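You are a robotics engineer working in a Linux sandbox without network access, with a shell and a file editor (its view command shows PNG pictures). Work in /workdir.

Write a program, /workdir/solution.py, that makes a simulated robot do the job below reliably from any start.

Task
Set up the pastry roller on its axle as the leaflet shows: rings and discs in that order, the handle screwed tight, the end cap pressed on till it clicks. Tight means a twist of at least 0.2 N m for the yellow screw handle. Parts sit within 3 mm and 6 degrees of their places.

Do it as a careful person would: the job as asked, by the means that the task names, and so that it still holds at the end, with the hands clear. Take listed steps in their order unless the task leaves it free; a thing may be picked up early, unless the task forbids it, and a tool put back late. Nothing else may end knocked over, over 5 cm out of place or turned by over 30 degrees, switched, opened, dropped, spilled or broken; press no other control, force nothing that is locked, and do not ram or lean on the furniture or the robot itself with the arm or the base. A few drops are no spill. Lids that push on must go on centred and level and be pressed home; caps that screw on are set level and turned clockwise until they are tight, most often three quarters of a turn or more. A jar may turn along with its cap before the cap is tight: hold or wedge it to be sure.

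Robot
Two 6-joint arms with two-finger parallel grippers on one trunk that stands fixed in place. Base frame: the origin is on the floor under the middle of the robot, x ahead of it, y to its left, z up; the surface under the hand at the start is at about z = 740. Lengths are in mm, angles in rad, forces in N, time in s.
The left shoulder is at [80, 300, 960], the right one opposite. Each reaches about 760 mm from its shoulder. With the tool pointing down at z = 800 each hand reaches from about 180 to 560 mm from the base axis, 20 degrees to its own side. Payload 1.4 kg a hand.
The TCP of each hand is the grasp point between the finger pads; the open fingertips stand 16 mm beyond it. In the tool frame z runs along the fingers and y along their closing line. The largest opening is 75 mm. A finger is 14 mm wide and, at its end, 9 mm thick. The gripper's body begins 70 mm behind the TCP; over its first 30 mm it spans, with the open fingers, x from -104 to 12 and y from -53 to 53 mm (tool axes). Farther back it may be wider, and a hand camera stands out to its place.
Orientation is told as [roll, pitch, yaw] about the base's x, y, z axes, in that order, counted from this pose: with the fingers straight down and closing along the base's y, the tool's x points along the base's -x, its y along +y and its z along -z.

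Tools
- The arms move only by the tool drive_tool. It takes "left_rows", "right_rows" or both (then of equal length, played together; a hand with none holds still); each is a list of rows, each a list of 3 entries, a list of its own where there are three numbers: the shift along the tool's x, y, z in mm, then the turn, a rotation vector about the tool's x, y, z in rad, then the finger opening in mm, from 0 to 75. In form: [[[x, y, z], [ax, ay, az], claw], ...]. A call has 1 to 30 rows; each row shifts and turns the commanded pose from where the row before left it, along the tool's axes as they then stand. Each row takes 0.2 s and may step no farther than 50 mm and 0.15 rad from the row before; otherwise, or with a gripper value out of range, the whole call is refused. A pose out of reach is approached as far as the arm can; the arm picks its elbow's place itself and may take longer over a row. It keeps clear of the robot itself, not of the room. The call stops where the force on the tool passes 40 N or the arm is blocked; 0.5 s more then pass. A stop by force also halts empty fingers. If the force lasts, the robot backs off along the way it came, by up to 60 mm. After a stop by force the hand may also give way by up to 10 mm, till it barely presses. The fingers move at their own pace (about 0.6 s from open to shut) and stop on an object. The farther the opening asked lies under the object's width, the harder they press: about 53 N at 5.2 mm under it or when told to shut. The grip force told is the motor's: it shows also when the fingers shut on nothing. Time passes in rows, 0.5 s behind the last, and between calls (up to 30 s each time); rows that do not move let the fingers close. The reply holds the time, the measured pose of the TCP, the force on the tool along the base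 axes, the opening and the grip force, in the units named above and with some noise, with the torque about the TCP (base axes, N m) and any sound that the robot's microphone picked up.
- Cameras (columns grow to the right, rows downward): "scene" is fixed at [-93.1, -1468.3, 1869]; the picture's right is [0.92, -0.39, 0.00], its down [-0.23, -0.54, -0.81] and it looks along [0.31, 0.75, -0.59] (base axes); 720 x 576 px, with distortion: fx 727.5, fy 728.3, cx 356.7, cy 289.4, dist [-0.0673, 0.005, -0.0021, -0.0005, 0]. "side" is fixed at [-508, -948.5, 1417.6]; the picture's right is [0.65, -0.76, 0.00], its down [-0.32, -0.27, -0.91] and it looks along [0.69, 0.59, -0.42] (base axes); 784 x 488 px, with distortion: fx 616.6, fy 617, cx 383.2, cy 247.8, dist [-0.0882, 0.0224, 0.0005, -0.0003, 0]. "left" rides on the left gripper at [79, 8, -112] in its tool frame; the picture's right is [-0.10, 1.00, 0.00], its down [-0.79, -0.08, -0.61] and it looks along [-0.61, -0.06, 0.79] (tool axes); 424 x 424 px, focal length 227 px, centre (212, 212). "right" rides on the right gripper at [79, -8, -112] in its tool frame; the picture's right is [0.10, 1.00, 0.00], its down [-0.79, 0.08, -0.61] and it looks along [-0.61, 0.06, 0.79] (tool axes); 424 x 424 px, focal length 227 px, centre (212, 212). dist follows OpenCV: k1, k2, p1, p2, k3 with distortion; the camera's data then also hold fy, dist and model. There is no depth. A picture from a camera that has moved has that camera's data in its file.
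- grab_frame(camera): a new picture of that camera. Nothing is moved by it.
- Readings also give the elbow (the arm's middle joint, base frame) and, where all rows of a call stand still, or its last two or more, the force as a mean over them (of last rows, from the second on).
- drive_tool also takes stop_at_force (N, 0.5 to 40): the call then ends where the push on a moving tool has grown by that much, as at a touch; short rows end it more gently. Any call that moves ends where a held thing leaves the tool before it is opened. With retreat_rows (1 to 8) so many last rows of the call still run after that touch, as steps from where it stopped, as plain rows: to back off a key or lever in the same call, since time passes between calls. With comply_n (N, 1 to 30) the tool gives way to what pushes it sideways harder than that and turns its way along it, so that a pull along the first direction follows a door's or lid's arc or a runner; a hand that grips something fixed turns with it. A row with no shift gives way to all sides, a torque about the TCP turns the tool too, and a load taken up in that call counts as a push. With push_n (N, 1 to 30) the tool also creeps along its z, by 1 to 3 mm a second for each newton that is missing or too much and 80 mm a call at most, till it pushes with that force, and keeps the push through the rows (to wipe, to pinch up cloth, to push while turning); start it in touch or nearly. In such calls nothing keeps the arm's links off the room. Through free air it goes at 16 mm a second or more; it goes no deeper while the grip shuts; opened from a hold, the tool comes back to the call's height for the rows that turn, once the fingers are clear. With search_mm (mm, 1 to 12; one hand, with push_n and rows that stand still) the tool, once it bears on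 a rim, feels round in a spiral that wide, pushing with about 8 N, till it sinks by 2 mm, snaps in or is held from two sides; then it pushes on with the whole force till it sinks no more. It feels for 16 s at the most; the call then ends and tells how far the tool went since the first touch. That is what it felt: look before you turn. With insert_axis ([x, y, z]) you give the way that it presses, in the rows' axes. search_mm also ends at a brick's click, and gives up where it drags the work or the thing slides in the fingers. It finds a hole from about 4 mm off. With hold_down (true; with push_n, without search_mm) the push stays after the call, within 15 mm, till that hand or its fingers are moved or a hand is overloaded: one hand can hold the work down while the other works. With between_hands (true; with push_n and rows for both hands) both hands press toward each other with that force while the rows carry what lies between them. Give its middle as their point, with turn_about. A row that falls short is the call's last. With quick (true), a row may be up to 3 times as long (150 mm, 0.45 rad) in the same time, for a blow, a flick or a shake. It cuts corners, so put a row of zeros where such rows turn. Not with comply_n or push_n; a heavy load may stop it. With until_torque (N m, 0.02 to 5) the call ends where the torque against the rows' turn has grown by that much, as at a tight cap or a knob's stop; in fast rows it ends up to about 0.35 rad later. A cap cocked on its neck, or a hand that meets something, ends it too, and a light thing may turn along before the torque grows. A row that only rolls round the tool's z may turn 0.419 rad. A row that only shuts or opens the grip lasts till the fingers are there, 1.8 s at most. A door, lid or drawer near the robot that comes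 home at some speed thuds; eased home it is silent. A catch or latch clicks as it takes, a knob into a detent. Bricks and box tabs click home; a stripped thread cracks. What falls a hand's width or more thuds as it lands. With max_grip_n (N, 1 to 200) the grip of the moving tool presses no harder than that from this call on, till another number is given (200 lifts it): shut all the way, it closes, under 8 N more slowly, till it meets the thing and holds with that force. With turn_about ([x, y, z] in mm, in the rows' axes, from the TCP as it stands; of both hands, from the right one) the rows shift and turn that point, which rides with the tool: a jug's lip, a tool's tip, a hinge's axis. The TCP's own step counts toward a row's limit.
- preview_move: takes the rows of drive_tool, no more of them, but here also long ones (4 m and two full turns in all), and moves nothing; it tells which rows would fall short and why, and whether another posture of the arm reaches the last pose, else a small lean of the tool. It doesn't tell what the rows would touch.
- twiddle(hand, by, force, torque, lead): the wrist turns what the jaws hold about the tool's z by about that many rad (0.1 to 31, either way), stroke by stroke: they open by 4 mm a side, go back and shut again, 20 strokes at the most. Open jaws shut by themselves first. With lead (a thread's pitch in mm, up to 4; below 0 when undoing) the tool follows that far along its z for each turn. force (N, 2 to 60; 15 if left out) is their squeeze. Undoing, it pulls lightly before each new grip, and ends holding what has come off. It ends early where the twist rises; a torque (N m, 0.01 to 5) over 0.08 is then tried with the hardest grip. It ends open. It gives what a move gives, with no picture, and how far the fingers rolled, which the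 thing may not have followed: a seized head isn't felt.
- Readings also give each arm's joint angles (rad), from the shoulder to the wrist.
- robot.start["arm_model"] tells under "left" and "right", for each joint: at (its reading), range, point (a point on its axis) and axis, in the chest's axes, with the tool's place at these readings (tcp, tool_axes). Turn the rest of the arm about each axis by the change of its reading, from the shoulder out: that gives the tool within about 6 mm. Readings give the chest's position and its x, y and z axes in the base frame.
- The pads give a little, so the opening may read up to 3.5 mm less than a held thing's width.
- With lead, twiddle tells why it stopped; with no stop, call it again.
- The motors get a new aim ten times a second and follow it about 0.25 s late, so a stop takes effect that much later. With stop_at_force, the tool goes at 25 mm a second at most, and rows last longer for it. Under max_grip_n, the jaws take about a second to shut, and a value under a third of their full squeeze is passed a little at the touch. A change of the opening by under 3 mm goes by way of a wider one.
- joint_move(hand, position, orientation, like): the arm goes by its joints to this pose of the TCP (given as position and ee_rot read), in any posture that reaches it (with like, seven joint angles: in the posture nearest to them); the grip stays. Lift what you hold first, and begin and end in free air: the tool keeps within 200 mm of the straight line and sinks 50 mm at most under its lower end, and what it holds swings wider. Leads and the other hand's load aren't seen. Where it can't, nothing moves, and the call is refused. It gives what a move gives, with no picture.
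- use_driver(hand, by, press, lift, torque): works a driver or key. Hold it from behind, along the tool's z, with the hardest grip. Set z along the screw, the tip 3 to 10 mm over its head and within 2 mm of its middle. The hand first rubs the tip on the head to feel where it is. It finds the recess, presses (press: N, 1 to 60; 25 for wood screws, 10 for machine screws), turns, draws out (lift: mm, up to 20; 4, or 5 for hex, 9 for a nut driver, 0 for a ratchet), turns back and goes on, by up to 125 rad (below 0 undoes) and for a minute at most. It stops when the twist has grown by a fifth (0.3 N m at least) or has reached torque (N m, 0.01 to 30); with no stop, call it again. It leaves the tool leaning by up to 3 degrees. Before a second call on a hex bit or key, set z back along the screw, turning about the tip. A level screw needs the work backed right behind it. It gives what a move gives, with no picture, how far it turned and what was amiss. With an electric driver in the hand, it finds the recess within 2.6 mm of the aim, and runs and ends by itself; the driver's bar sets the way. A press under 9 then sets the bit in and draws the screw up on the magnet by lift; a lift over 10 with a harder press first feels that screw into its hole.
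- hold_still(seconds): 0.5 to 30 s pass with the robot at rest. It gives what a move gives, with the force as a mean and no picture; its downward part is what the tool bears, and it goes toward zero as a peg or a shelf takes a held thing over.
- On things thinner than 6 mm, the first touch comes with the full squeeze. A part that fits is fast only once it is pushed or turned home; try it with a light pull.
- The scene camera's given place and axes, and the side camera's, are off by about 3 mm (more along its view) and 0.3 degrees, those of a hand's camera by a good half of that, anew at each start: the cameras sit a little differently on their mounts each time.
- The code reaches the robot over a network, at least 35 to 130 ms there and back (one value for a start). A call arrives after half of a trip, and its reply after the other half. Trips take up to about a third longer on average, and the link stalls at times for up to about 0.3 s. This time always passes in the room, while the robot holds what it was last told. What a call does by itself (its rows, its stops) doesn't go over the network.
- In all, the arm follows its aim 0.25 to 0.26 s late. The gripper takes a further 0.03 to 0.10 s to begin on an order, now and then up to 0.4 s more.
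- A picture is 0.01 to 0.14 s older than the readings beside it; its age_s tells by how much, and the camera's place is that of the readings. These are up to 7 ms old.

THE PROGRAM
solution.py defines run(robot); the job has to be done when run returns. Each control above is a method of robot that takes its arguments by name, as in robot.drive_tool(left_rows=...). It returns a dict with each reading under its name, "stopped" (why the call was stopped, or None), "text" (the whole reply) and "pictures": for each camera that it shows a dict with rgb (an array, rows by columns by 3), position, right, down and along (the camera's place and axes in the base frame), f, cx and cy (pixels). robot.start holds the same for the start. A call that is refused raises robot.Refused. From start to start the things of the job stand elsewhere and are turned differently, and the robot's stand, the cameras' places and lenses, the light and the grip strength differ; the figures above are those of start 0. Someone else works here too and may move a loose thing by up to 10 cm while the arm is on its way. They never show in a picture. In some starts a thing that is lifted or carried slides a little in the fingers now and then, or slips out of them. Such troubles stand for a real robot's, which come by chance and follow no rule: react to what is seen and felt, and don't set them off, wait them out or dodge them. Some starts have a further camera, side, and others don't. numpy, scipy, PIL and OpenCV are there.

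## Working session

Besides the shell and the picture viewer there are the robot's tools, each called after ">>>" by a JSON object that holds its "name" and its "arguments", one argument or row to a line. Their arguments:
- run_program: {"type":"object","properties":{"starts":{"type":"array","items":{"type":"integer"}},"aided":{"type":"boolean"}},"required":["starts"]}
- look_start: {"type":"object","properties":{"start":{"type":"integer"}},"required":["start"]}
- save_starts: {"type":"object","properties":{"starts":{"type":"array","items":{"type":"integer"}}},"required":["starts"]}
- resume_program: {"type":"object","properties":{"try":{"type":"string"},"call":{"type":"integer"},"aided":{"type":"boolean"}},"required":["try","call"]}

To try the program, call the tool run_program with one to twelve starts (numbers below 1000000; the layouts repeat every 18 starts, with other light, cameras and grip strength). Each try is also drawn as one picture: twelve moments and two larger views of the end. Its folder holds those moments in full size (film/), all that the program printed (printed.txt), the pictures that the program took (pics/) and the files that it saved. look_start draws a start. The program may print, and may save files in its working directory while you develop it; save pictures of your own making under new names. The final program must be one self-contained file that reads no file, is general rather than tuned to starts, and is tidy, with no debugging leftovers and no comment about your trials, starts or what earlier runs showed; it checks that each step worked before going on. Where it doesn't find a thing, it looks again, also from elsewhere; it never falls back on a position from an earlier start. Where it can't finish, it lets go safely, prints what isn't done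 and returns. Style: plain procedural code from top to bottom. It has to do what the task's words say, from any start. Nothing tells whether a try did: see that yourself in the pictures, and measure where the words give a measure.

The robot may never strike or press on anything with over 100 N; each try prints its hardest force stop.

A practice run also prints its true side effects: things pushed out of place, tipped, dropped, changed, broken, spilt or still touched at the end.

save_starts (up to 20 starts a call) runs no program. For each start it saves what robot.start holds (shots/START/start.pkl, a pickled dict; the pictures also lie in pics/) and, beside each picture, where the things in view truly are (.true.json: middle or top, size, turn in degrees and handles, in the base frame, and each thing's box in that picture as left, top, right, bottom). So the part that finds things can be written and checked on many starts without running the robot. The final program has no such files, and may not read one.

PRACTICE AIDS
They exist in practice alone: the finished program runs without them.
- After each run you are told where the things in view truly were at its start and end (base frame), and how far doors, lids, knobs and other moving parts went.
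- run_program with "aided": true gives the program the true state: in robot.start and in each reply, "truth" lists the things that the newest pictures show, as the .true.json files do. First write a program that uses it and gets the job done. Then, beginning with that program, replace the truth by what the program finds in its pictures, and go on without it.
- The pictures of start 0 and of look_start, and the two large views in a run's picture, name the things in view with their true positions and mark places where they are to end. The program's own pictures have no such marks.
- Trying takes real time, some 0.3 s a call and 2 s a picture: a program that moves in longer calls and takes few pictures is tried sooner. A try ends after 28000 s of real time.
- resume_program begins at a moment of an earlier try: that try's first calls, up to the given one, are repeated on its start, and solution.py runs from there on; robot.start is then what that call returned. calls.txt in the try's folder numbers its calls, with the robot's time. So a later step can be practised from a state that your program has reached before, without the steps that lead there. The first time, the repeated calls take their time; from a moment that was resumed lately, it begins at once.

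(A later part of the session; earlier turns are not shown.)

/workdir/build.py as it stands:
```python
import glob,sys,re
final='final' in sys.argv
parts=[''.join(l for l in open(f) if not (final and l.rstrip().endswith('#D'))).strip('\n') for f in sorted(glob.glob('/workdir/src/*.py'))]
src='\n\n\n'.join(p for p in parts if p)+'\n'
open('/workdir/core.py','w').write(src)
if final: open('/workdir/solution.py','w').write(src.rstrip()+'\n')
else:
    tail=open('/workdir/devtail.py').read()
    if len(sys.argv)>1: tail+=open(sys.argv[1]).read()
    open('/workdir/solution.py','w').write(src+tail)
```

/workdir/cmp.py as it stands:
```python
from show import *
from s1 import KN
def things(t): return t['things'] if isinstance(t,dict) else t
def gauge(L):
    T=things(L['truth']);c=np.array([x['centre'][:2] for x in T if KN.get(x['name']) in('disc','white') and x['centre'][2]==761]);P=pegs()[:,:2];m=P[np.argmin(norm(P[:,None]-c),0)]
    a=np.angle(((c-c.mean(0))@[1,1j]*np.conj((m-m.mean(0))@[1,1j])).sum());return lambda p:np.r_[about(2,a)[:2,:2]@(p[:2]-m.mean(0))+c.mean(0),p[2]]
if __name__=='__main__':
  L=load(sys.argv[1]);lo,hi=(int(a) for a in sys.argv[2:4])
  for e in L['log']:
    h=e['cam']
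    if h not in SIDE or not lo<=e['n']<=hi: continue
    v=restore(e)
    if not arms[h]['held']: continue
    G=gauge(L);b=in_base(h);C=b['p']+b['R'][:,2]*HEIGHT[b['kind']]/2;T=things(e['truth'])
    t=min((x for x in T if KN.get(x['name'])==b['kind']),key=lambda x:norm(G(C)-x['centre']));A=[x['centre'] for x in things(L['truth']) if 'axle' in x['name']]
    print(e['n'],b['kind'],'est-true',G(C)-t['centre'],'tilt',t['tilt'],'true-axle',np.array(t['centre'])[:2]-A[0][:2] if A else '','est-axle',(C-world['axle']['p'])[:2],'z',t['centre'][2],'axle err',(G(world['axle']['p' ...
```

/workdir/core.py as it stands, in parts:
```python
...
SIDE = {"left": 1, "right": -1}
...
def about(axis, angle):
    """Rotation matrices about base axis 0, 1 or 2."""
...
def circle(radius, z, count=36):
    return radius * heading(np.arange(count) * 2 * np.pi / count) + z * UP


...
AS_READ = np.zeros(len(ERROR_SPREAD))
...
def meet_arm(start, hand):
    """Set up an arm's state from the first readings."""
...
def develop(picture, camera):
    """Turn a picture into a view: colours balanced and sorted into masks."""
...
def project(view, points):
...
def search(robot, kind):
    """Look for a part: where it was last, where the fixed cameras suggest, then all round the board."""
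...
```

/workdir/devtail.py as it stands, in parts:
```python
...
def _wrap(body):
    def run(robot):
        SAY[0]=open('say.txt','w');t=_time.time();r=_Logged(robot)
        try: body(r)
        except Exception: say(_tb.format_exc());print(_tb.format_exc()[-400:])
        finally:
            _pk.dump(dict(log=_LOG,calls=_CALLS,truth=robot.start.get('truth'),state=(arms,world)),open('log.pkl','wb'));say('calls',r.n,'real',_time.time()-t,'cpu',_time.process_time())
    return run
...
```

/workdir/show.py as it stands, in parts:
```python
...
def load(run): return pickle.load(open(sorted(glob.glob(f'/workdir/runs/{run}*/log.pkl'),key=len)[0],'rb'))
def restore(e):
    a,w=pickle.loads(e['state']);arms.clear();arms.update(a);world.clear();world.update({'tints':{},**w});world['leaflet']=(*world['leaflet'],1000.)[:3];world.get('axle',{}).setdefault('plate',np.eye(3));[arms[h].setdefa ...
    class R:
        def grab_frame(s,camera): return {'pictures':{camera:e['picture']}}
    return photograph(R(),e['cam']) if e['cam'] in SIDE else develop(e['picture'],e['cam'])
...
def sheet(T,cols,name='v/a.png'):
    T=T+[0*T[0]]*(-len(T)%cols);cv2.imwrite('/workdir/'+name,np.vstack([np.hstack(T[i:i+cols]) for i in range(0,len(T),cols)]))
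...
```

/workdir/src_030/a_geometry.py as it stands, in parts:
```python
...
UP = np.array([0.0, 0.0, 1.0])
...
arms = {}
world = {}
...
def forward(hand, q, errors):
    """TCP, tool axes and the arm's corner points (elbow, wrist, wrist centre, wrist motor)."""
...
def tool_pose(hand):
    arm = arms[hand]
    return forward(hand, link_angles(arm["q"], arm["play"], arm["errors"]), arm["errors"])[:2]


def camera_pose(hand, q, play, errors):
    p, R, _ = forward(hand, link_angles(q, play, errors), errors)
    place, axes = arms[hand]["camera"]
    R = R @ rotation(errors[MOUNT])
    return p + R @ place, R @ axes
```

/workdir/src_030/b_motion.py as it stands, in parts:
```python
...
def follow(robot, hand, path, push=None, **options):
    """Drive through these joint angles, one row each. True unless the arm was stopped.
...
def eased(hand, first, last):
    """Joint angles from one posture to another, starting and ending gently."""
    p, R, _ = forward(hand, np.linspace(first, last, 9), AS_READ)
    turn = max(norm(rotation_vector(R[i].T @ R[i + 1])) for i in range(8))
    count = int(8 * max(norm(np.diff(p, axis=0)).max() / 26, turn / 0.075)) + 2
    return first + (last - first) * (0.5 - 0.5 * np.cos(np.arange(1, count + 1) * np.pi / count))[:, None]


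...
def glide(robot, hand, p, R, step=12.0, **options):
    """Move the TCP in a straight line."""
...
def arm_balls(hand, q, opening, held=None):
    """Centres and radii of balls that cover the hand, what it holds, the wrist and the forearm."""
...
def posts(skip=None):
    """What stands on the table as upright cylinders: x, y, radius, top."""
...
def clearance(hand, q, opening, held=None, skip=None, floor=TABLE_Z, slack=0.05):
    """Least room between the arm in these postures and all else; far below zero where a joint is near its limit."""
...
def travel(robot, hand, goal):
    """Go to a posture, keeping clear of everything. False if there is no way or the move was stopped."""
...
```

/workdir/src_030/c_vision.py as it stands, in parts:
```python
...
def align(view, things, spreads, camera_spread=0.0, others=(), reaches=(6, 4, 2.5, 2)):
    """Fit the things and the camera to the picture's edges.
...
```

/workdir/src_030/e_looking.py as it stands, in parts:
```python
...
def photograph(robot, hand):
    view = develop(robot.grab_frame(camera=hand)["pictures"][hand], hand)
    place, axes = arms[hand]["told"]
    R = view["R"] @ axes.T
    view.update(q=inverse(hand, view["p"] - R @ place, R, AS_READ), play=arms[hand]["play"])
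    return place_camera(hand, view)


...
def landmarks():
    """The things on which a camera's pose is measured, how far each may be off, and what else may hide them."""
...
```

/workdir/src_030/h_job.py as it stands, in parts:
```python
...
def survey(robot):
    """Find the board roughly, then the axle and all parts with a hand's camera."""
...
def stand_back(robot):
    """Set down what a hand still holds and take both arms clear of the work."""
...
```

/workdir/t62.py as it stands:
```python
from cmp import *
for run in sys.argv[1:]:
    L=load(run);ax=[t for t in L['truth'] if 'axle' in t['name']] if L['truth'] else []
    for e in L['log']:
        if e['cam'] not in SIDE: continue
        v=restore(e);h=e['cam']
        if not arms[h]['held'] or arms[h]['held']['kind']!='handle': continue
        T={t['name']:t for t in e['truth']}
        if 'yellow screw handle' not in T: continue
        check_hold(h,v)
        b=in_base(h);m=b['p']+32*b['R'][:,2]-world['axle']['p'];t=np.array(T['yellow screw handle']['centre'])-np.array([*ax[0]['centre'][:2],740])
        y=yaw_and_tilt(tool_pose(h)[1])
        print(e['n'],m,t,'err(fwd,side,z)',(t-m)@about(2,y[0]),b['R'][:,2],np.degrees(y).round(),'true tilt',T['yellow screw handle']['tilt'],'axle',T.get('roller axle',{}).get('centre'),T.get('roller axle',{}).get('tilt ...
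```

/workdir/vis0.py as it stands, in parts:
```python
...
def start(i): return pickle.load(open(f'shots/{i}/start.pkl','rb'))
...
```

View /workdir/v/a.png

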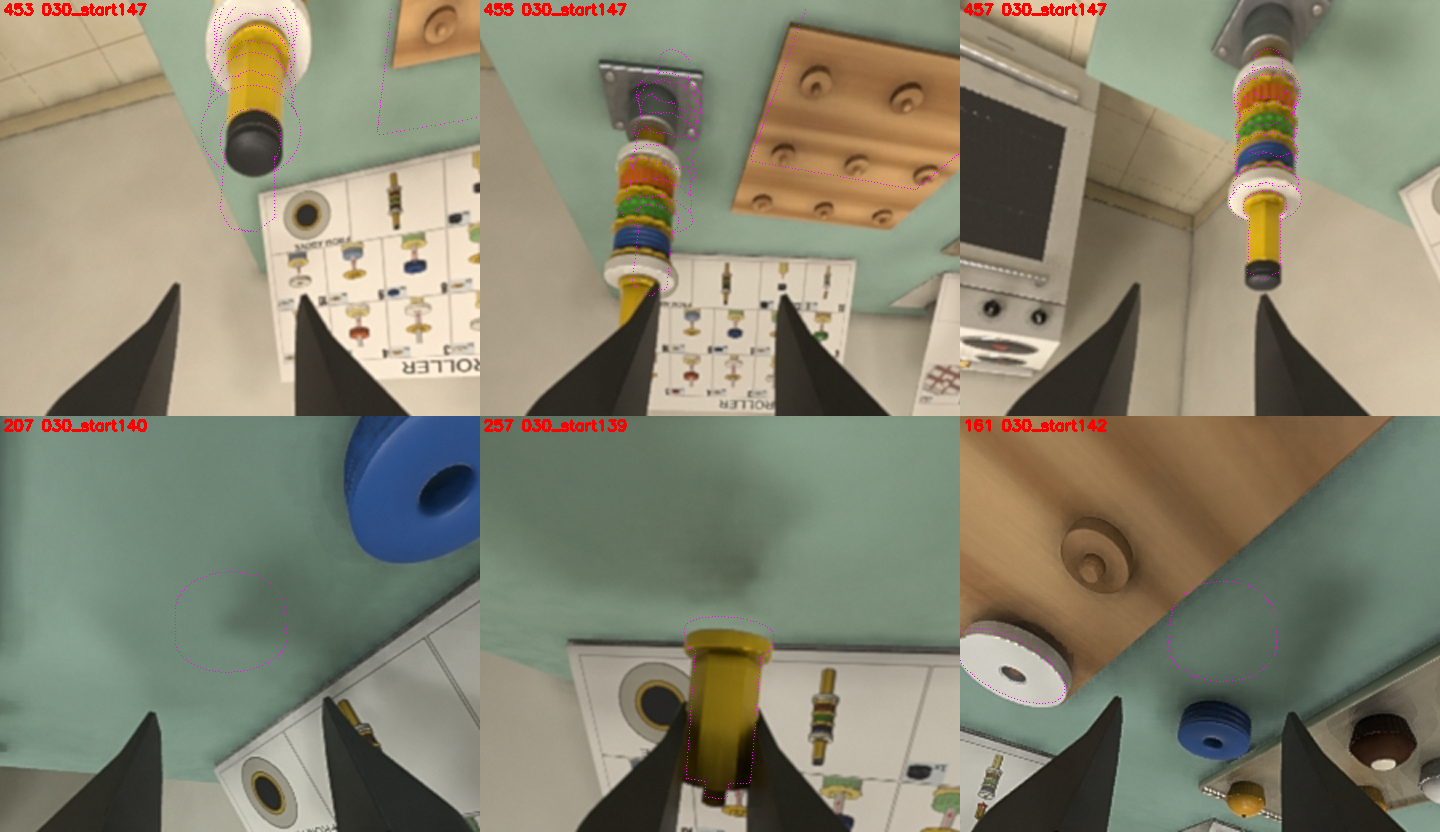

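```bash
cd /workdir && sed -n '/^ \[431\]/,$p' runs/030_start140/say.txt | grep -v "refit\|bearing" | cut -c1-150 | head -40; echo ======; sed -n '/^SAVED a_9/,/^  thread/p' runs/030_start139/say.txt | grep -v "refit\|settle" | cut -c1-150 | head -50; python3 t62.py 030_start139 2>&1 | tail -8 | cut -c1-200
```

```text
 [431] picture right
  on axle handle [ 1.24  2.43 -0.32] [0.01 0.01 1.  ] 0.88 1
SAVED a_10 at call 431
PLAN cap [620.54 -37.35 740.  ] ('right', np.float64(0.9617795138328731), np.float64(0.8726646259971648), None)
  travel right 2 22.0 [618.35 -40.49 802.15]
 [433] picture right
  seen cap [618.9  -32.96 740.  ] [-1.64  4.39  0.  ] [0. 0. 1.] 0.97 True [0.74 0.34 0.97]
   settle [ 1.78 -0.69  5.28]
   settle [4.5  0.94 7.88]
   settle [2.63 0.88 6.87]
 [438] NOTE ['the right forearm leant on something, up to 4 N']
   settle [1.51 0.48 6.03]
 [439] NOTE ['the right forearm leant on something, up to 5 N']
   settle [2.73 0.37 4.1 ]
 [440] NOTE ['the right forearm leant on something, up to 4 N']
   settle [2.27 1.04 4.6 ]
 [441] NOTE ['the right forearm leant on something, up to 6 N']
   settle [3.53 0.23 4.26]
 [442] NOTE ['the right forearm leant on something, up to 7 N']
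   settle [0.81 0.14 1.58]
 [443] NOTE ['the right forearm leant on something, up to 5 N']
  grip 26.5 [ 0.27 -0.44  0.65]
 [447] picture right
  hold [11.03 -0.02 14.53] [ 0.53  0.02 -0.22] [ 0.01  0.   -0.01] 0.80 0.80 26.5
  travel right 3 22.0 [ 469.62  -73.07 1032.1 ]
 [449] picture right
  hold [11.56  0.   14.31] [ 0.09  0.   -0.31] [ 0.    0.01 -0.  ] 0.81 0.81 26.5
 [451] picture right
  hold [11.65  0.   14.  ] [ 0.15  0.01 -0.24] [ 0. -0. -0.] 0.81 0.81 26.5
   settle [-0.42  1.05 -3.06]
   settle [ 0.37  0.33 -1.78]
   settle [ 0.4   0.28 -1.78]
   settle [0.02 0.54 0.08]
  sink [ 1.9  -0.66  1.15] [0.4 0.  0.7]
  hop (0, 0) [ 1.9  -0.66 -6.85]
  press 10 [ 1.81  2.77 -1.62] [-0.5 -0.2  6.9] 
 [458] NOTE ['heard: snap']
  press 15 [ 3.34  2.87 -2.73] [-0.3  0.  10.6]  snap
 [462] picture right
  on axle cap [-0.29 -0.14 -0.17] [0.01 0.01 1.  ] 1.00 1
======
SAVED a_9 at call 243
PLAN handle [585.51 140.33 740.  ] ('right', np.float64(1.0064809138059898), np.float64(0.9599310885968813), None)
  travel right 2 22.0 [583.32 136.87 823.87]
 [245] picture right
  bearing [0. 0. 0.] [0. 0. 0.] [0. 0.] [0]
  seen handle [588.3  143.65 740.  ] [2.79 3.32 0.  ] [0. 0. 1.] 0.96 True [0.9  0.52 0.96]
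  no room
PLAN handle [588.3  143.65 740.  ] ('right', np.float64(0.48399326604494514), np.float64(0.9599310885968813), None)
  travel right 2 22.0 [584.67 141.75 823.87]
 [247] picture right
  bearing [0. 0. 0.] [0. 0. 0.] [0. 0.] [0]
  seen handle [588.05 142.84 740.  ] [-0.25 -0.82  0.  ] [0. 0. 1.] 0.97 True [0.87 0.53 0.97]
  grip 25.9 [2.19 1.41 3.94]
 [257] picture right
  hold [34.37 -0.1  25.57] [-6.68  0.95  1.16] [ 0.02 -0.02 -0.03] 0.36 0.83 25.9
  travel right 3 22.0 [ 513.52  -98.99 1001.18]
 [260] picture right
  hold [27.69  0.86 26.73] [ 0.17 -0.16 -0.14] [-0.    0.01  0.  ] 0.83 0.83 25.9
  bearing [2.15 6.91 2.14] [-0.53  0.16  0.22] [0.87 0.35] [191]
 [262] picture right
  hold [27.86  0.69 26.59] [ 0.03  0.   -0.05] [-0.  0.  0.] 0.83 0.83 25.9
  sink [2.58 3.53 8.8 ] [ 3.4 -1.   4.2]
  hop (0, 0) [2.58 3.53 0.8 ]
  sink [3.41 1.31 8.68] [1.  0.3 2.5]
  hop (-3, 0) [ 3.11 -1.67  0.68]
  sink [3.26 1.77 9.04] [ 3.4 -0.1  2.6]
  hop (3, 0) [3.56 4.75 1.04]
  sink [2.49 1.43 9.07] [2.7 0.6 3. ]
  hop (-1.5, 2.5) [-0.14  0.19  1.07]
  sink [2.39 1.5  8.89] [2.5 0.2 3.3]
  hop (-1.5, -2.5) [ 4.73 -0.23  0.89]
  sink [1.42 2.05 8.61] [ 2.4 -0.3  2.5]
  hop (0, 0) [1.42 2.05 0.61]
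  sink [2.23 2.47 8.4 ] [ 2.9 -1.2  4.5]
  hop (-6, 0) [ 1.65 -3.5   0.4 ]
  sink [2.06 3.77 8.76] [ 2.  -1.4  5.1]
  hop (6, 0) [2.64 9.75 0.76]
  sink [0.82 1.07 3.36] [ 2.8 -1.6  1.7]
  hop (1.5, 2.5) [-1.53  2.8  -4.64]
  span 7.9 [ 2.7 -0.4  1.1]
  thread False [-0.71 -2.71 -5.84] [-3.2 -4.   2. ] [-0.07  0.05  0.04]
Traceback (most recent call last):
  File "/workdir/t62.py", line 11, in <module>
    b=in_base(h);m=b['p']+32*b['R'][:,2]-world['axle']['p'];t=np.array(T['yellow screw handle']['centre'])-np.array([*ax[0]['centre'][:2],740])
                                                                                                                      ~~^^^
IndexError: list index out of range
```

View /workdir/runs/030_start140/film.png

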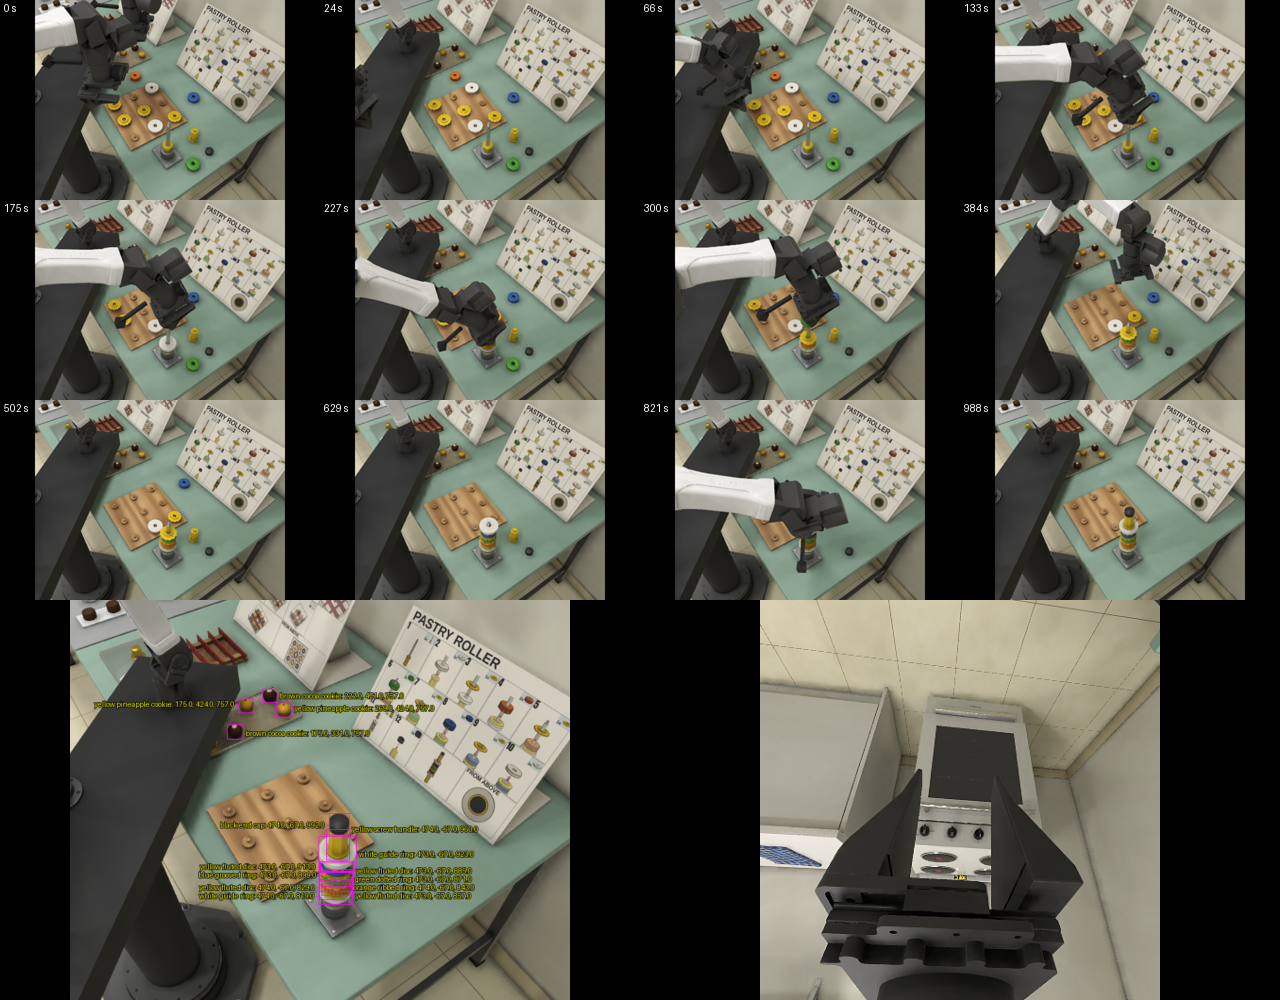

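```bash
cd /workdir && cat > t66.py <<'E'
from cmp import *
L=load(sys.argv[1]);n0=int(sys.argv[2]);ns=list(map(int,sys.argv[3:]))
e=[e for e in L['log'] if e['n']==n0][0];v=restore(e);h=e['cam']
print('axle',world['axle']['p'],'errors',arms[h]['errors'][:13].round(3).tolist())
for n,name,kw,text in L['calls']:
    if n in ns:
        q=np.delete(eval([l for l in text.split('\n') if l.startswith(h+'_joint angles')][0].split(':')[1]),2)
        C,r=arm_balls(h,q,48);P=posts()
        d=np.array([np.hypot(np.maximum(np.hypot(C[:,0]-x,C[:,1]-y)-R,0),np.maximum(C[:,2]-t,0))-r for x,y,R,t in P])
        i,j=np.unravel_index(d.argmin(),d.shape)
        p,R,pts=forward(h,q,arms[h]['errors'])
        print(n,q,'post',P[i],'ball',j-len(r),C[j],r[j],'d %.1f'%d.min(),'arm balls',d[:,-12:].min(0))
        print('    elbow',pts[0],'wrist',pts[1],'clear',clearance(h,q[None],48,None,world['parts'][0]))
E
python3 t66.py 030_start140 433 435 436 438 440 443; grep -h "leant" runs/0[23]*/say.txt | wc -l; grep -l "leant" runs/0[23]*/say.txt
```

```text
axle [472.5 -71.4 740. ] errors [-0.022, 0.003, 0.006, -0.059, -0.018, -0.032, -16.96, 3.474, 1.491, -0.004, -0.013, -0.285, -0.707]
435 [ 0.4  1.2  1.   0.2  1.1 -0.4] post [620.5 -37.4  14.  757.5] ball -83 [642.8 -50.6 758.4] 5.5 d 6.4 arm balls [30.5  7.2 34.1  6.8 44.5 21.5 70.  53.1 33.3 68.8 17.6 99.3]
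    elbow [ 293.7 -208.3 1057.5] wrist [ 511.  -133.3  955.3] clear [6.8]
436 [ 0.4  1.2  1.   0.2  1.1 -0.4] post [472.5 -71.4  17.  992. ] ball -9 [ 477.3 -129.2  969.1] 35.0 d 5.9 arm balls [29.8  6.2 33.2  5.9 43.8 20.9 69.6 52.9 33.  68.5 16.8 99.2]
    elbow [ 293.3 -207.8 1058. ] wrist [ 510.5 -132.5  955.8] clear [5.9]
438 [ 0.4  1.2  1.   0.2  1.1 -0.4] post [620.5 -37.4  14.  757.5] ball -83 [642.6 -49.3 759.2] 5.5 d 5.7 arm balls [29.8  6.2 33.2  5.9 43.8 20.9 69.6 52.9 32.4 68.2 16.6 99.2]
    elbow [ 293.3 -207.8 1058. ] wrist [ 510.5 -132.5  955.8] clear [5.9]
440 [ 0.4  1.2  1.   0.2  1.1 -0.4] post [472.1 -70.6  28.  928. ] ball -11 [ 506.2 -119.2  954.1] 35.0 d 5.7 arm balls [29.2  5.7 33.1  5.8 43.5 20.5 69.  52.1 33.  68.5 17.  98.3]
    elbow [ 294.  -207.6 1056.2] wrist [ 511.1 -132.3  954.1] clear [5.7]
443 [ 0.4  1.2  1.   0.2  1.1 -0.4] post [472.1 -70.6  28.  928. ] ball -11 [ 505.8 -120.3  951.5] 35.0 d 4.8 arm balls [29.   4.8 34.2  6.9 44.5 21.5 69.7 52.7 33.  68.  17.4 98.5]
    elbow [ 294.3 -208.1 1055.7] wrist [ 510.7 -133.5  951.5] clear [4.8]
6
runs/030_start140/say.txt
```

```bash
cd /workdir && cat t36.py; nproc; cat stress.txt | tail -20 | cut -c1-200; grep -n "def settle" -A12 src/b_motion.py
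```

```text
# planning stress test: loose parts permuted, arm errors drawn
from t12 import *
import core
def simulate(i,shift,seed):
    setup(i);g=np.random.default_rng(seed)
    for h in SIDE:
        E=pickle.load(open('errs.pkl','rb'))[h];arms[h]['errors']=E[g.integers(len(E))]
    loose=[p for p in world['parts'] if p['kind'] not in('white','disc')];P=[p['p'].copy() for p in loose]
    for k,p in enumerate(loose): p['p']=np.r_[P[(k+shift)%5][:2],740];p['R']=about(2,g.uniform(0,6))
    for p in loose:
        if beyond_board(p['p'])<RADIUS[p['kind']]-3: p['p'][2]=748
    world['wanted']=ORDER+['handle','cap'];o=[]
    for k in ORDER+['handle','cap']:
        for step in range(4):
            C=[(w,p) for p in world['parts'] if will_be_shut_in(p) and (w:=plan_relay(p))]
            if not C: break
            w,p=C[0];o.append('*rescue-%s-%s-at%d'%(p['kind'],w[0][0],len(world['stack'])));p['p']=w[3];p['R']=np.eye(3);world['at work']=w[0];arms[w[0]]['sightings']=[1]*9
        for step in range(6):
            C=[(plan(p),p) for p in world['parts'] if p['kind']==k];C.sort(key=lambda c:(c[0] is None,c[0] is not None and c[0][3] is not None));pl,p=C[0]
            if pl is None:
                d=plan_drag(p) if k!='handle' else None
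                if d is None: o.append('FAIL-%s%s'%(k,np.round(p['p'][:2])));break
                o.append('drag'+d[0][0].upper());p['p']=p['p']+d[2];world['at work']=d[0];arms[d[0]]['sightings']=[1]*9;continue
            h=pl[0];world['at work']=h;arms[h]['sightings']=[1]*9
            s=''
            if k=='handle' and pl[3] is None: _,a,b=widest_stroke(h,in_tool(p,*grasp_pose(p,*pl[1:3])));s='/%d'%round(np.degrees(a-b))
            o.append(k[0]+h[0].upper()+'%d'%round(np.degrees(pl[2]))+('' if pl[3] is None else '*')+s)
            if pl[3] is None: break
            p['p']=pl[3];p['R']=np.eye(3)
        else: o.append('FAIL-loop')
        world['parts']=[x for x in world['parts'] if x is not p];world['stack'].append(new_thing(k,next_seat()));world['wanted'].remove(k)
    return o
if __name__=='__main__':
  for sh in map(int,sys.argv[1].split(',')):
    for i in range(18):
        o=simulate(i,sh,i+100*sh+int(sys.argv[2]));print(sh,i,*[x for x in o if 'FAIL' in x or 'drag' in x or '*' in x or '/' in x],flush=True)
2
3 3 hL50/60
3 4 hR50/120
3 5 hR50/120
3 6 hR30/120
3 7 dragL hR55/120
3 8 hR45/120
3 9 hR45/120
3 10 hR35/120
3 11 hR55/120
3 12 hL45/120
3 13 hR50/120
3 14 hR45/120
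3 15 dL-15* hL45/120
3 16 hR10/120
3 17 dL-15* hL-10* hR35/120
4 0 hR55/120
4 1 hL60/120
4 2 dragR hR55/120
4 3 hR45/120
4 4 hL55/120
105:def settle(robot, hand, p, R, across=1.0, upright=1.2):
106-    """Correct for the joints' friction until the TCP rests at this pose. False if it stays clearly short of it."""
107-    for _ in range(8):
108-        miss = tool_pose(hand)[0] - p
109-        say("   settle", miss)  #D
110-        if norm(miss[:2]) < across and abs(miss[2]) < upright:
111-            break
112-        glide(robot, hand, p, R)
113-    return norm(tool_pose(hand)[0] - p) < 4.5
114-
115-
116-def relax(robot, hand):
117-    """Stop pressing: bring the aim back to where the hand is."""
```

```bash
cd /workdir && cat > x9.py <<'E'

def _off(h,v):
    th,sp,ot=landmarks();a=arms[h];out=[]
    for j in (1,2,3):
        res=[]
        for d in np.arange(-.14,.141,.01):
            p,R=camera_pose(h,v['q']+d*np.eye(6)[j],v['play'],a['errors'])
            s=align({**v,'p':p,'R':R},th,sp,[1]*3+[.003]*3,ot,(2,))[0]
            res.append((int(s['support']),round(float(d),2)))
        out.append(max(res))
    return out
def _body(robot):
    survey(robot);h='right'
    def shot(tag):
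        v=photograph(robot,h);print(tag,arms[h]['q'].round(2).tolist(),_off(h,v))
    A=np.array([0.403,0.672,0.881,1.127,1.569,-0.112]);B=np.array([0.403,0.785,0.436,1.471,1.567,-0.112]);C=np.array([0.583,-0.106,1.805,0.763,1.623,-0.054])
    travel(robot,h,A);shot('A')
    p,R=tool_pose(h);glide(robot,h,p+45*UP,R);shot('up')
    robot.hold_still(seconds=3);shot('up+3s')
    follow(robot,h,np.vstack([eased(h,arms[h]['q'],C)]+[C]*3));shot('C')
    robot.hold_still(seconds=3);shot('C+3s')
    follow(robot,h,np.vstack([eased(h,arms[h]['q'],A)]+[A]*3));shot('A')
    for s in (.5,.75,1,1.15):
        G=A+s*(B-A);follow(robot,h,np.vstack([np.linspace(arms[h]['q'],G,8)]+[G]*3));shot('slow%.2f'%s)
    follow(robot,h,np.vstack([eased(h,arms[h]['q'],C)]+[C]*3));shot('C')
    stand_back(robot)
run=_wrap(_body)
E
python3 build.py x9.py
```

```text
(no output)
```

>>> {"name": "run_program", "arguments": {
  "starts": [147],
  "aided": true
}}

```text
start 147: the program ran to its end; ended at 199 s after 52 calls; force stops 0; side effects: none; picture: runs/031_start147/film.png
truly, at the start (base frame, mm): white guide ring middle [442.0, 25.0, 761.0], turned -48.0 degrees; yellow fluted disc middle [263.0, 96.0, 761.0], turned -48.0 degrees; orange ribbed ring middle [519.0, -25.0, 749.0], turned -25.0 degrees; yellow fluted disc middle [385.0, 89.0, 761.0], turned -48.0 degrees; green dotted ring middle [670.0, 55.0, 749.0], turned -82.0 degrees; yellow fluted disc middle [506.0, 82.0, 761.0], turned -48.0 degrees; blue grooved ring middle [400.0, -78.0, 754.0], turned -55.0 degrees; yellow fluted disc middle [321.0, 32.0, 761.0], turned -48.0 degrees; white guide ring middle [392.0, 211.0, 761.0], turned -48.0 degrees; yellow screw handle middle [578.0, -156.0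, 772.0], turned -90.0 degrees; black end cap middle [513.0, -210.0, 749.0], turned -32.0 degrees; brown cocoa cookie middle [257.0, 436.0, 757.0], turned -45.0 degrees; yellow pineapple cookie middle [304.0, 389.0, 757.0], turned -45.0 degrees; yellow pineapple cookie middle [211.0, 389.0, 757.0], turned -45.0 degrees; white sugar cookie middle [164.0, 342.0, 757.0], turned -45.0 degrees; leaflet middle [275.0, 696.0, 873.0], turned -45.0 degrees
truly, at the end (base frame, mm): white guide ring middle [442.0, 25.0, 761.0], turned -48.0 degrees; yellow fluted disc middle [263.0, 96.0, 761.0], turned -48.0 degrees; orange ribbed ring middle [519.0, -25.0, 749.0], turned -25.0 degrees; yellow fluted disc middle [385.0, 89.0, 761.0], turned -48.0 degrees; green dotted ring middle [670.0, 55.0, 749.0], turned -82.0 degrees; yellow fluted disc middle [506.0, 82.0, 761.0], turned -48.0 degrees; blue grooved ring middle [400.0, -78.0, 754.0], turned -55.0 degrees; yellow fluted disc middle [321.0, 32.0, 761.0], turned -48.0 degrees; white guide ring middle [392.0, 211.0, 761.0], turned -48.0 degrees; yellow screw handle middle [578.0, -156.0, 772.0], turned -90.0 degrees; black end cap middle [513.0, -210.0, 749.0], turned -32.0 degrees; brown cocoa cookie middle [257.0, 436.0, 757.0], turned -45.0 degrees; yellow pineapple cookie middle [211.0, 389.0, 757.0], turned -45.0 degrees; yellow pineapple cookie middle [304.0, 389.0, 757.0], turned -45.0 degrees; white sugar cookie middle [164.0, 342.0, 757.0], turned -45.0 degrees; leaflet middle [275.0, 696.0, 873.0], turned -45.0 degrees
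A [0.41, 0.68, 0.87, 1.14, 1.58, -0.11] [(277, 0.0), (277, 0.0), (277, 0.0)]
up [0.4, 0.88, 0.33, 1.5, 1.57, -0.11] [(43, -0.12), (125, -0.11), (51, -0.11)]
up+3s [0.4, 0.88, 0.33, 1.5, 1.57, -0.11] [(233, 0.01), (230, 0.01), (226, 0.01)]
C [0.58, -0.13, 1.86, 0.72, 1.62, -0.06] [(84, 0.14), (451, 0.14), (91, 0.14)]
C+3s [0.58, -0.13, 1.86, 0.72, 1.62, -0.06] [(368, 0.0), (368, 0.0), (368, 0.0)]
A [0.4, 0.7, 0.76, 1.18, 1.56, -0.11] [(185, -0.01), (185, -0.01), (187, -0.01)]
slow0.50 [0.4, 0.78, 0.54, 1.35, 1.57, -0.11] [(218, 0.0), (218, 0.0), (218, 0.0)]
slow0.75 [0.4, 0.87, 0.3, 1.52, 1.57, -0.11] [(233, 0.0), (233, 0.0), (233, 0.0)]
slow1.00 [0.4, 0.83, 0.3, 1.5, 1.57, -0.11] [(214, 0.02), (219, 0.02), (212, 0.02)]
slow1.15 [0.4, 0.79, 0.39, 1.52, 1.57, -0.11] [(292, 0.01), (297, 0.01), (296, 0.01)]
C [0.58, -0.12, 1.83, 0.74, 1.62, -0.05] [(60, 0.14), (115, 0.14), (84, 0.14)]
```

```bash
cd /workdir && cat > t67.py <<'E'
import pickle,glob,re,sys,numpy as np
import core
for f in sorted(glob.glob('/workdir/runs/%s*/log.pkl'%sys.argv[1])):
    L=pickle.load(open(f,'rb'));out=[];prev={}
    pics={e['n'] for e in L['log']}
    for n,name,kw,text in L['calls']:
        for h in ('left','right'):
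            m=re.search(h+r'_joint angles: (\[.*\])',text)
            if m and h+'_rows' in kw:
                q=eval(m.group(1))
                if q[3]<.55: out.append('%d:%.2f%s'%(n,q[3],'p' if n+1 in pics else ''))
    print(f.split('/')[-2],len(out),*out[:14])
E
python3 build.py; python3 t67.py 030; python3 t67.py 029
```

```text
030_start137 2 13:0.47p 95:0.46p
030_start138 0
030_start139 0
030_start140 1 15:0.49p
030_start141 1 15:0.47p
030_start142 0
030_start143 2 11:0.41 12:0.44p
030_start144 0
030_start145 1 12:0.45p
030_start146 8 13:0.51p 173:0.47p 175:0.52 176:0.52 177:0.52 178:0.50 179:0.54 180:0.47p
030_start147 3 11:0.43p 20:0.47p 452:0.36p
030_start148 1 11:0.44p
029_start126 0
029_start127 1 11:0.45p
029_start128 13 10:0.53p 140:0.50p 142:0.54 143:0.51 144:0.52 146:0.53p 181:0.41p 183:0.50 184:0.49 185:0.55 186:0.54 187:0.51 188:0.48p
029_start129 2 10:0.49p 439:0.44p
029_start130 3 10:0.49p 144:0.41p 146:0.55p
029_start131 1 164:0.54
029_start132 0
029_start133 8 11:0.45 12:0.49p 103:0.50p 105:0.49 106:0.43 107:0.41 286:0.51p 296:0.48p
029_start134 3 8:0.49p 20:0.54 21:0.54p
029_start135 0
029_start136 0
029_start90 0
```

```bash
cd /workdir && ls runs/030_start140/film/ | head -20; python3 - <<'E'
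import pickle,cv2,numpy as np
from core import *
from show import *
s=pickle.load(open('shots/0/start.pkl','rb'));world.update(tints={},gains={})
T=[]
for c in ('scene','side'):
    v=develop(s['pictures'][c],c)
    for h in SIDE: meet_arm(s,h)
    im=s['pictures'][c]['rgb'][...,::-1].copy();sc=4
    C,r=arm_balls('right',arms['right']['q'],75);u=project(v,C);x0,y0=np.int32(u[-12:].mean(0))-[80,70]
    im=cv2.resize(im[y0:y0+170,x0:x0+170],None,fx=sc,fy=sc,interpolation=cv2.INTER_CUBIC)
    im=np.uint8(255*(im/255)**.6)
    for p,uu,rr in list(zip(C,u,r))[-12:]:
        cv2.circle(im,tuple(np.int32((uu-[x0,y0]+.5)*sc)),int(rr*v['f'][0]/((p-v['p'])@v['R'][:,2])*sc),(255,0,255),1)
    T.append(im)
sheet(T,2)
E
```

```text
00_0s.png
01_24s.png
02_66s.png
03_133s.png
04_175s.png
05_227s.png
06_300s.png
07_384s.png
08_502s.png
09_629s.png
10_821s.png
11_988s.png
```

View /workdir/v/a.png

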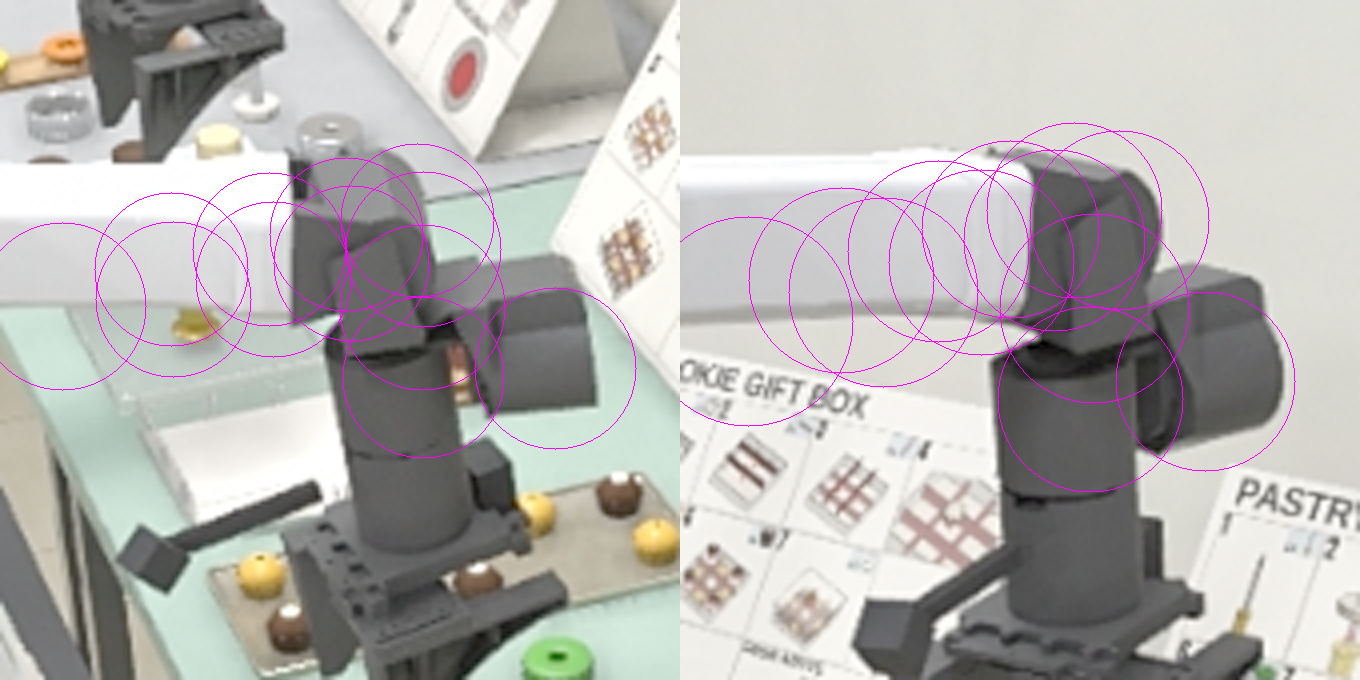

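```bash
cd /workdir && cat > t68.py <<'E'
import pickle,cv2,numpy as np,sys
from core import *
from show import *
W,H=float(sys.argv[1]),float(sys.argv[2])
T=[]
for st in (0,4):
  s=pickle.load(open('shots/%d/start.pkl'%st,'rb'));world.update(tints={},gains={})
  for c in ('scene','side'):
    v=develop(s['pictures'][c],c)
    for h in SIDE: meet_arm(s,h)
    im=s['pictures'][c]['rgb'][...,::-1].copy();sc=3.4
    q=arms['right']['q'];E=AS_READ.copy();E[6]=-17
    p,R,(el,wr,ce,mo)=forward('right',q,E)
    A=about(2,q[0])@about(1,q[1]+q[2]-np.pi/2)
    u=project(v,wr);x0,y0=np.int32(u)-[150,50];x0=max(x0,0);y0=max(y0,0)
    im=cv2.resize(im[y0:y0+130,x0:x0+200],None,fx=sc,fy=sc,interpolation=cv2.INTER_CUBIC)
    im=np.uint8(255*(im/255)**.8)
    def line(a,b,col): cv2.line(im,*[tuple(np.int32((project(v,x)-[x0,y0]+.5)*sc)) for x in (a,b)],col,1)
    cs=[A@[0,y,z] for y,z in ((-W,-H),(-W,H),(W,H),(W,-H))]
    for k in range(4):
        line(wr+cs[k],wr+cs[k]-245*A[:,0],(255,0,255));line(wr+cs[k],wr+cs[k-1],(0,0,255))
    line(wr,el,(255,0,0))
    T.append(im)
sheet(T,2)
E
python3 t68.py 40 32
```

```text
(no output)
```

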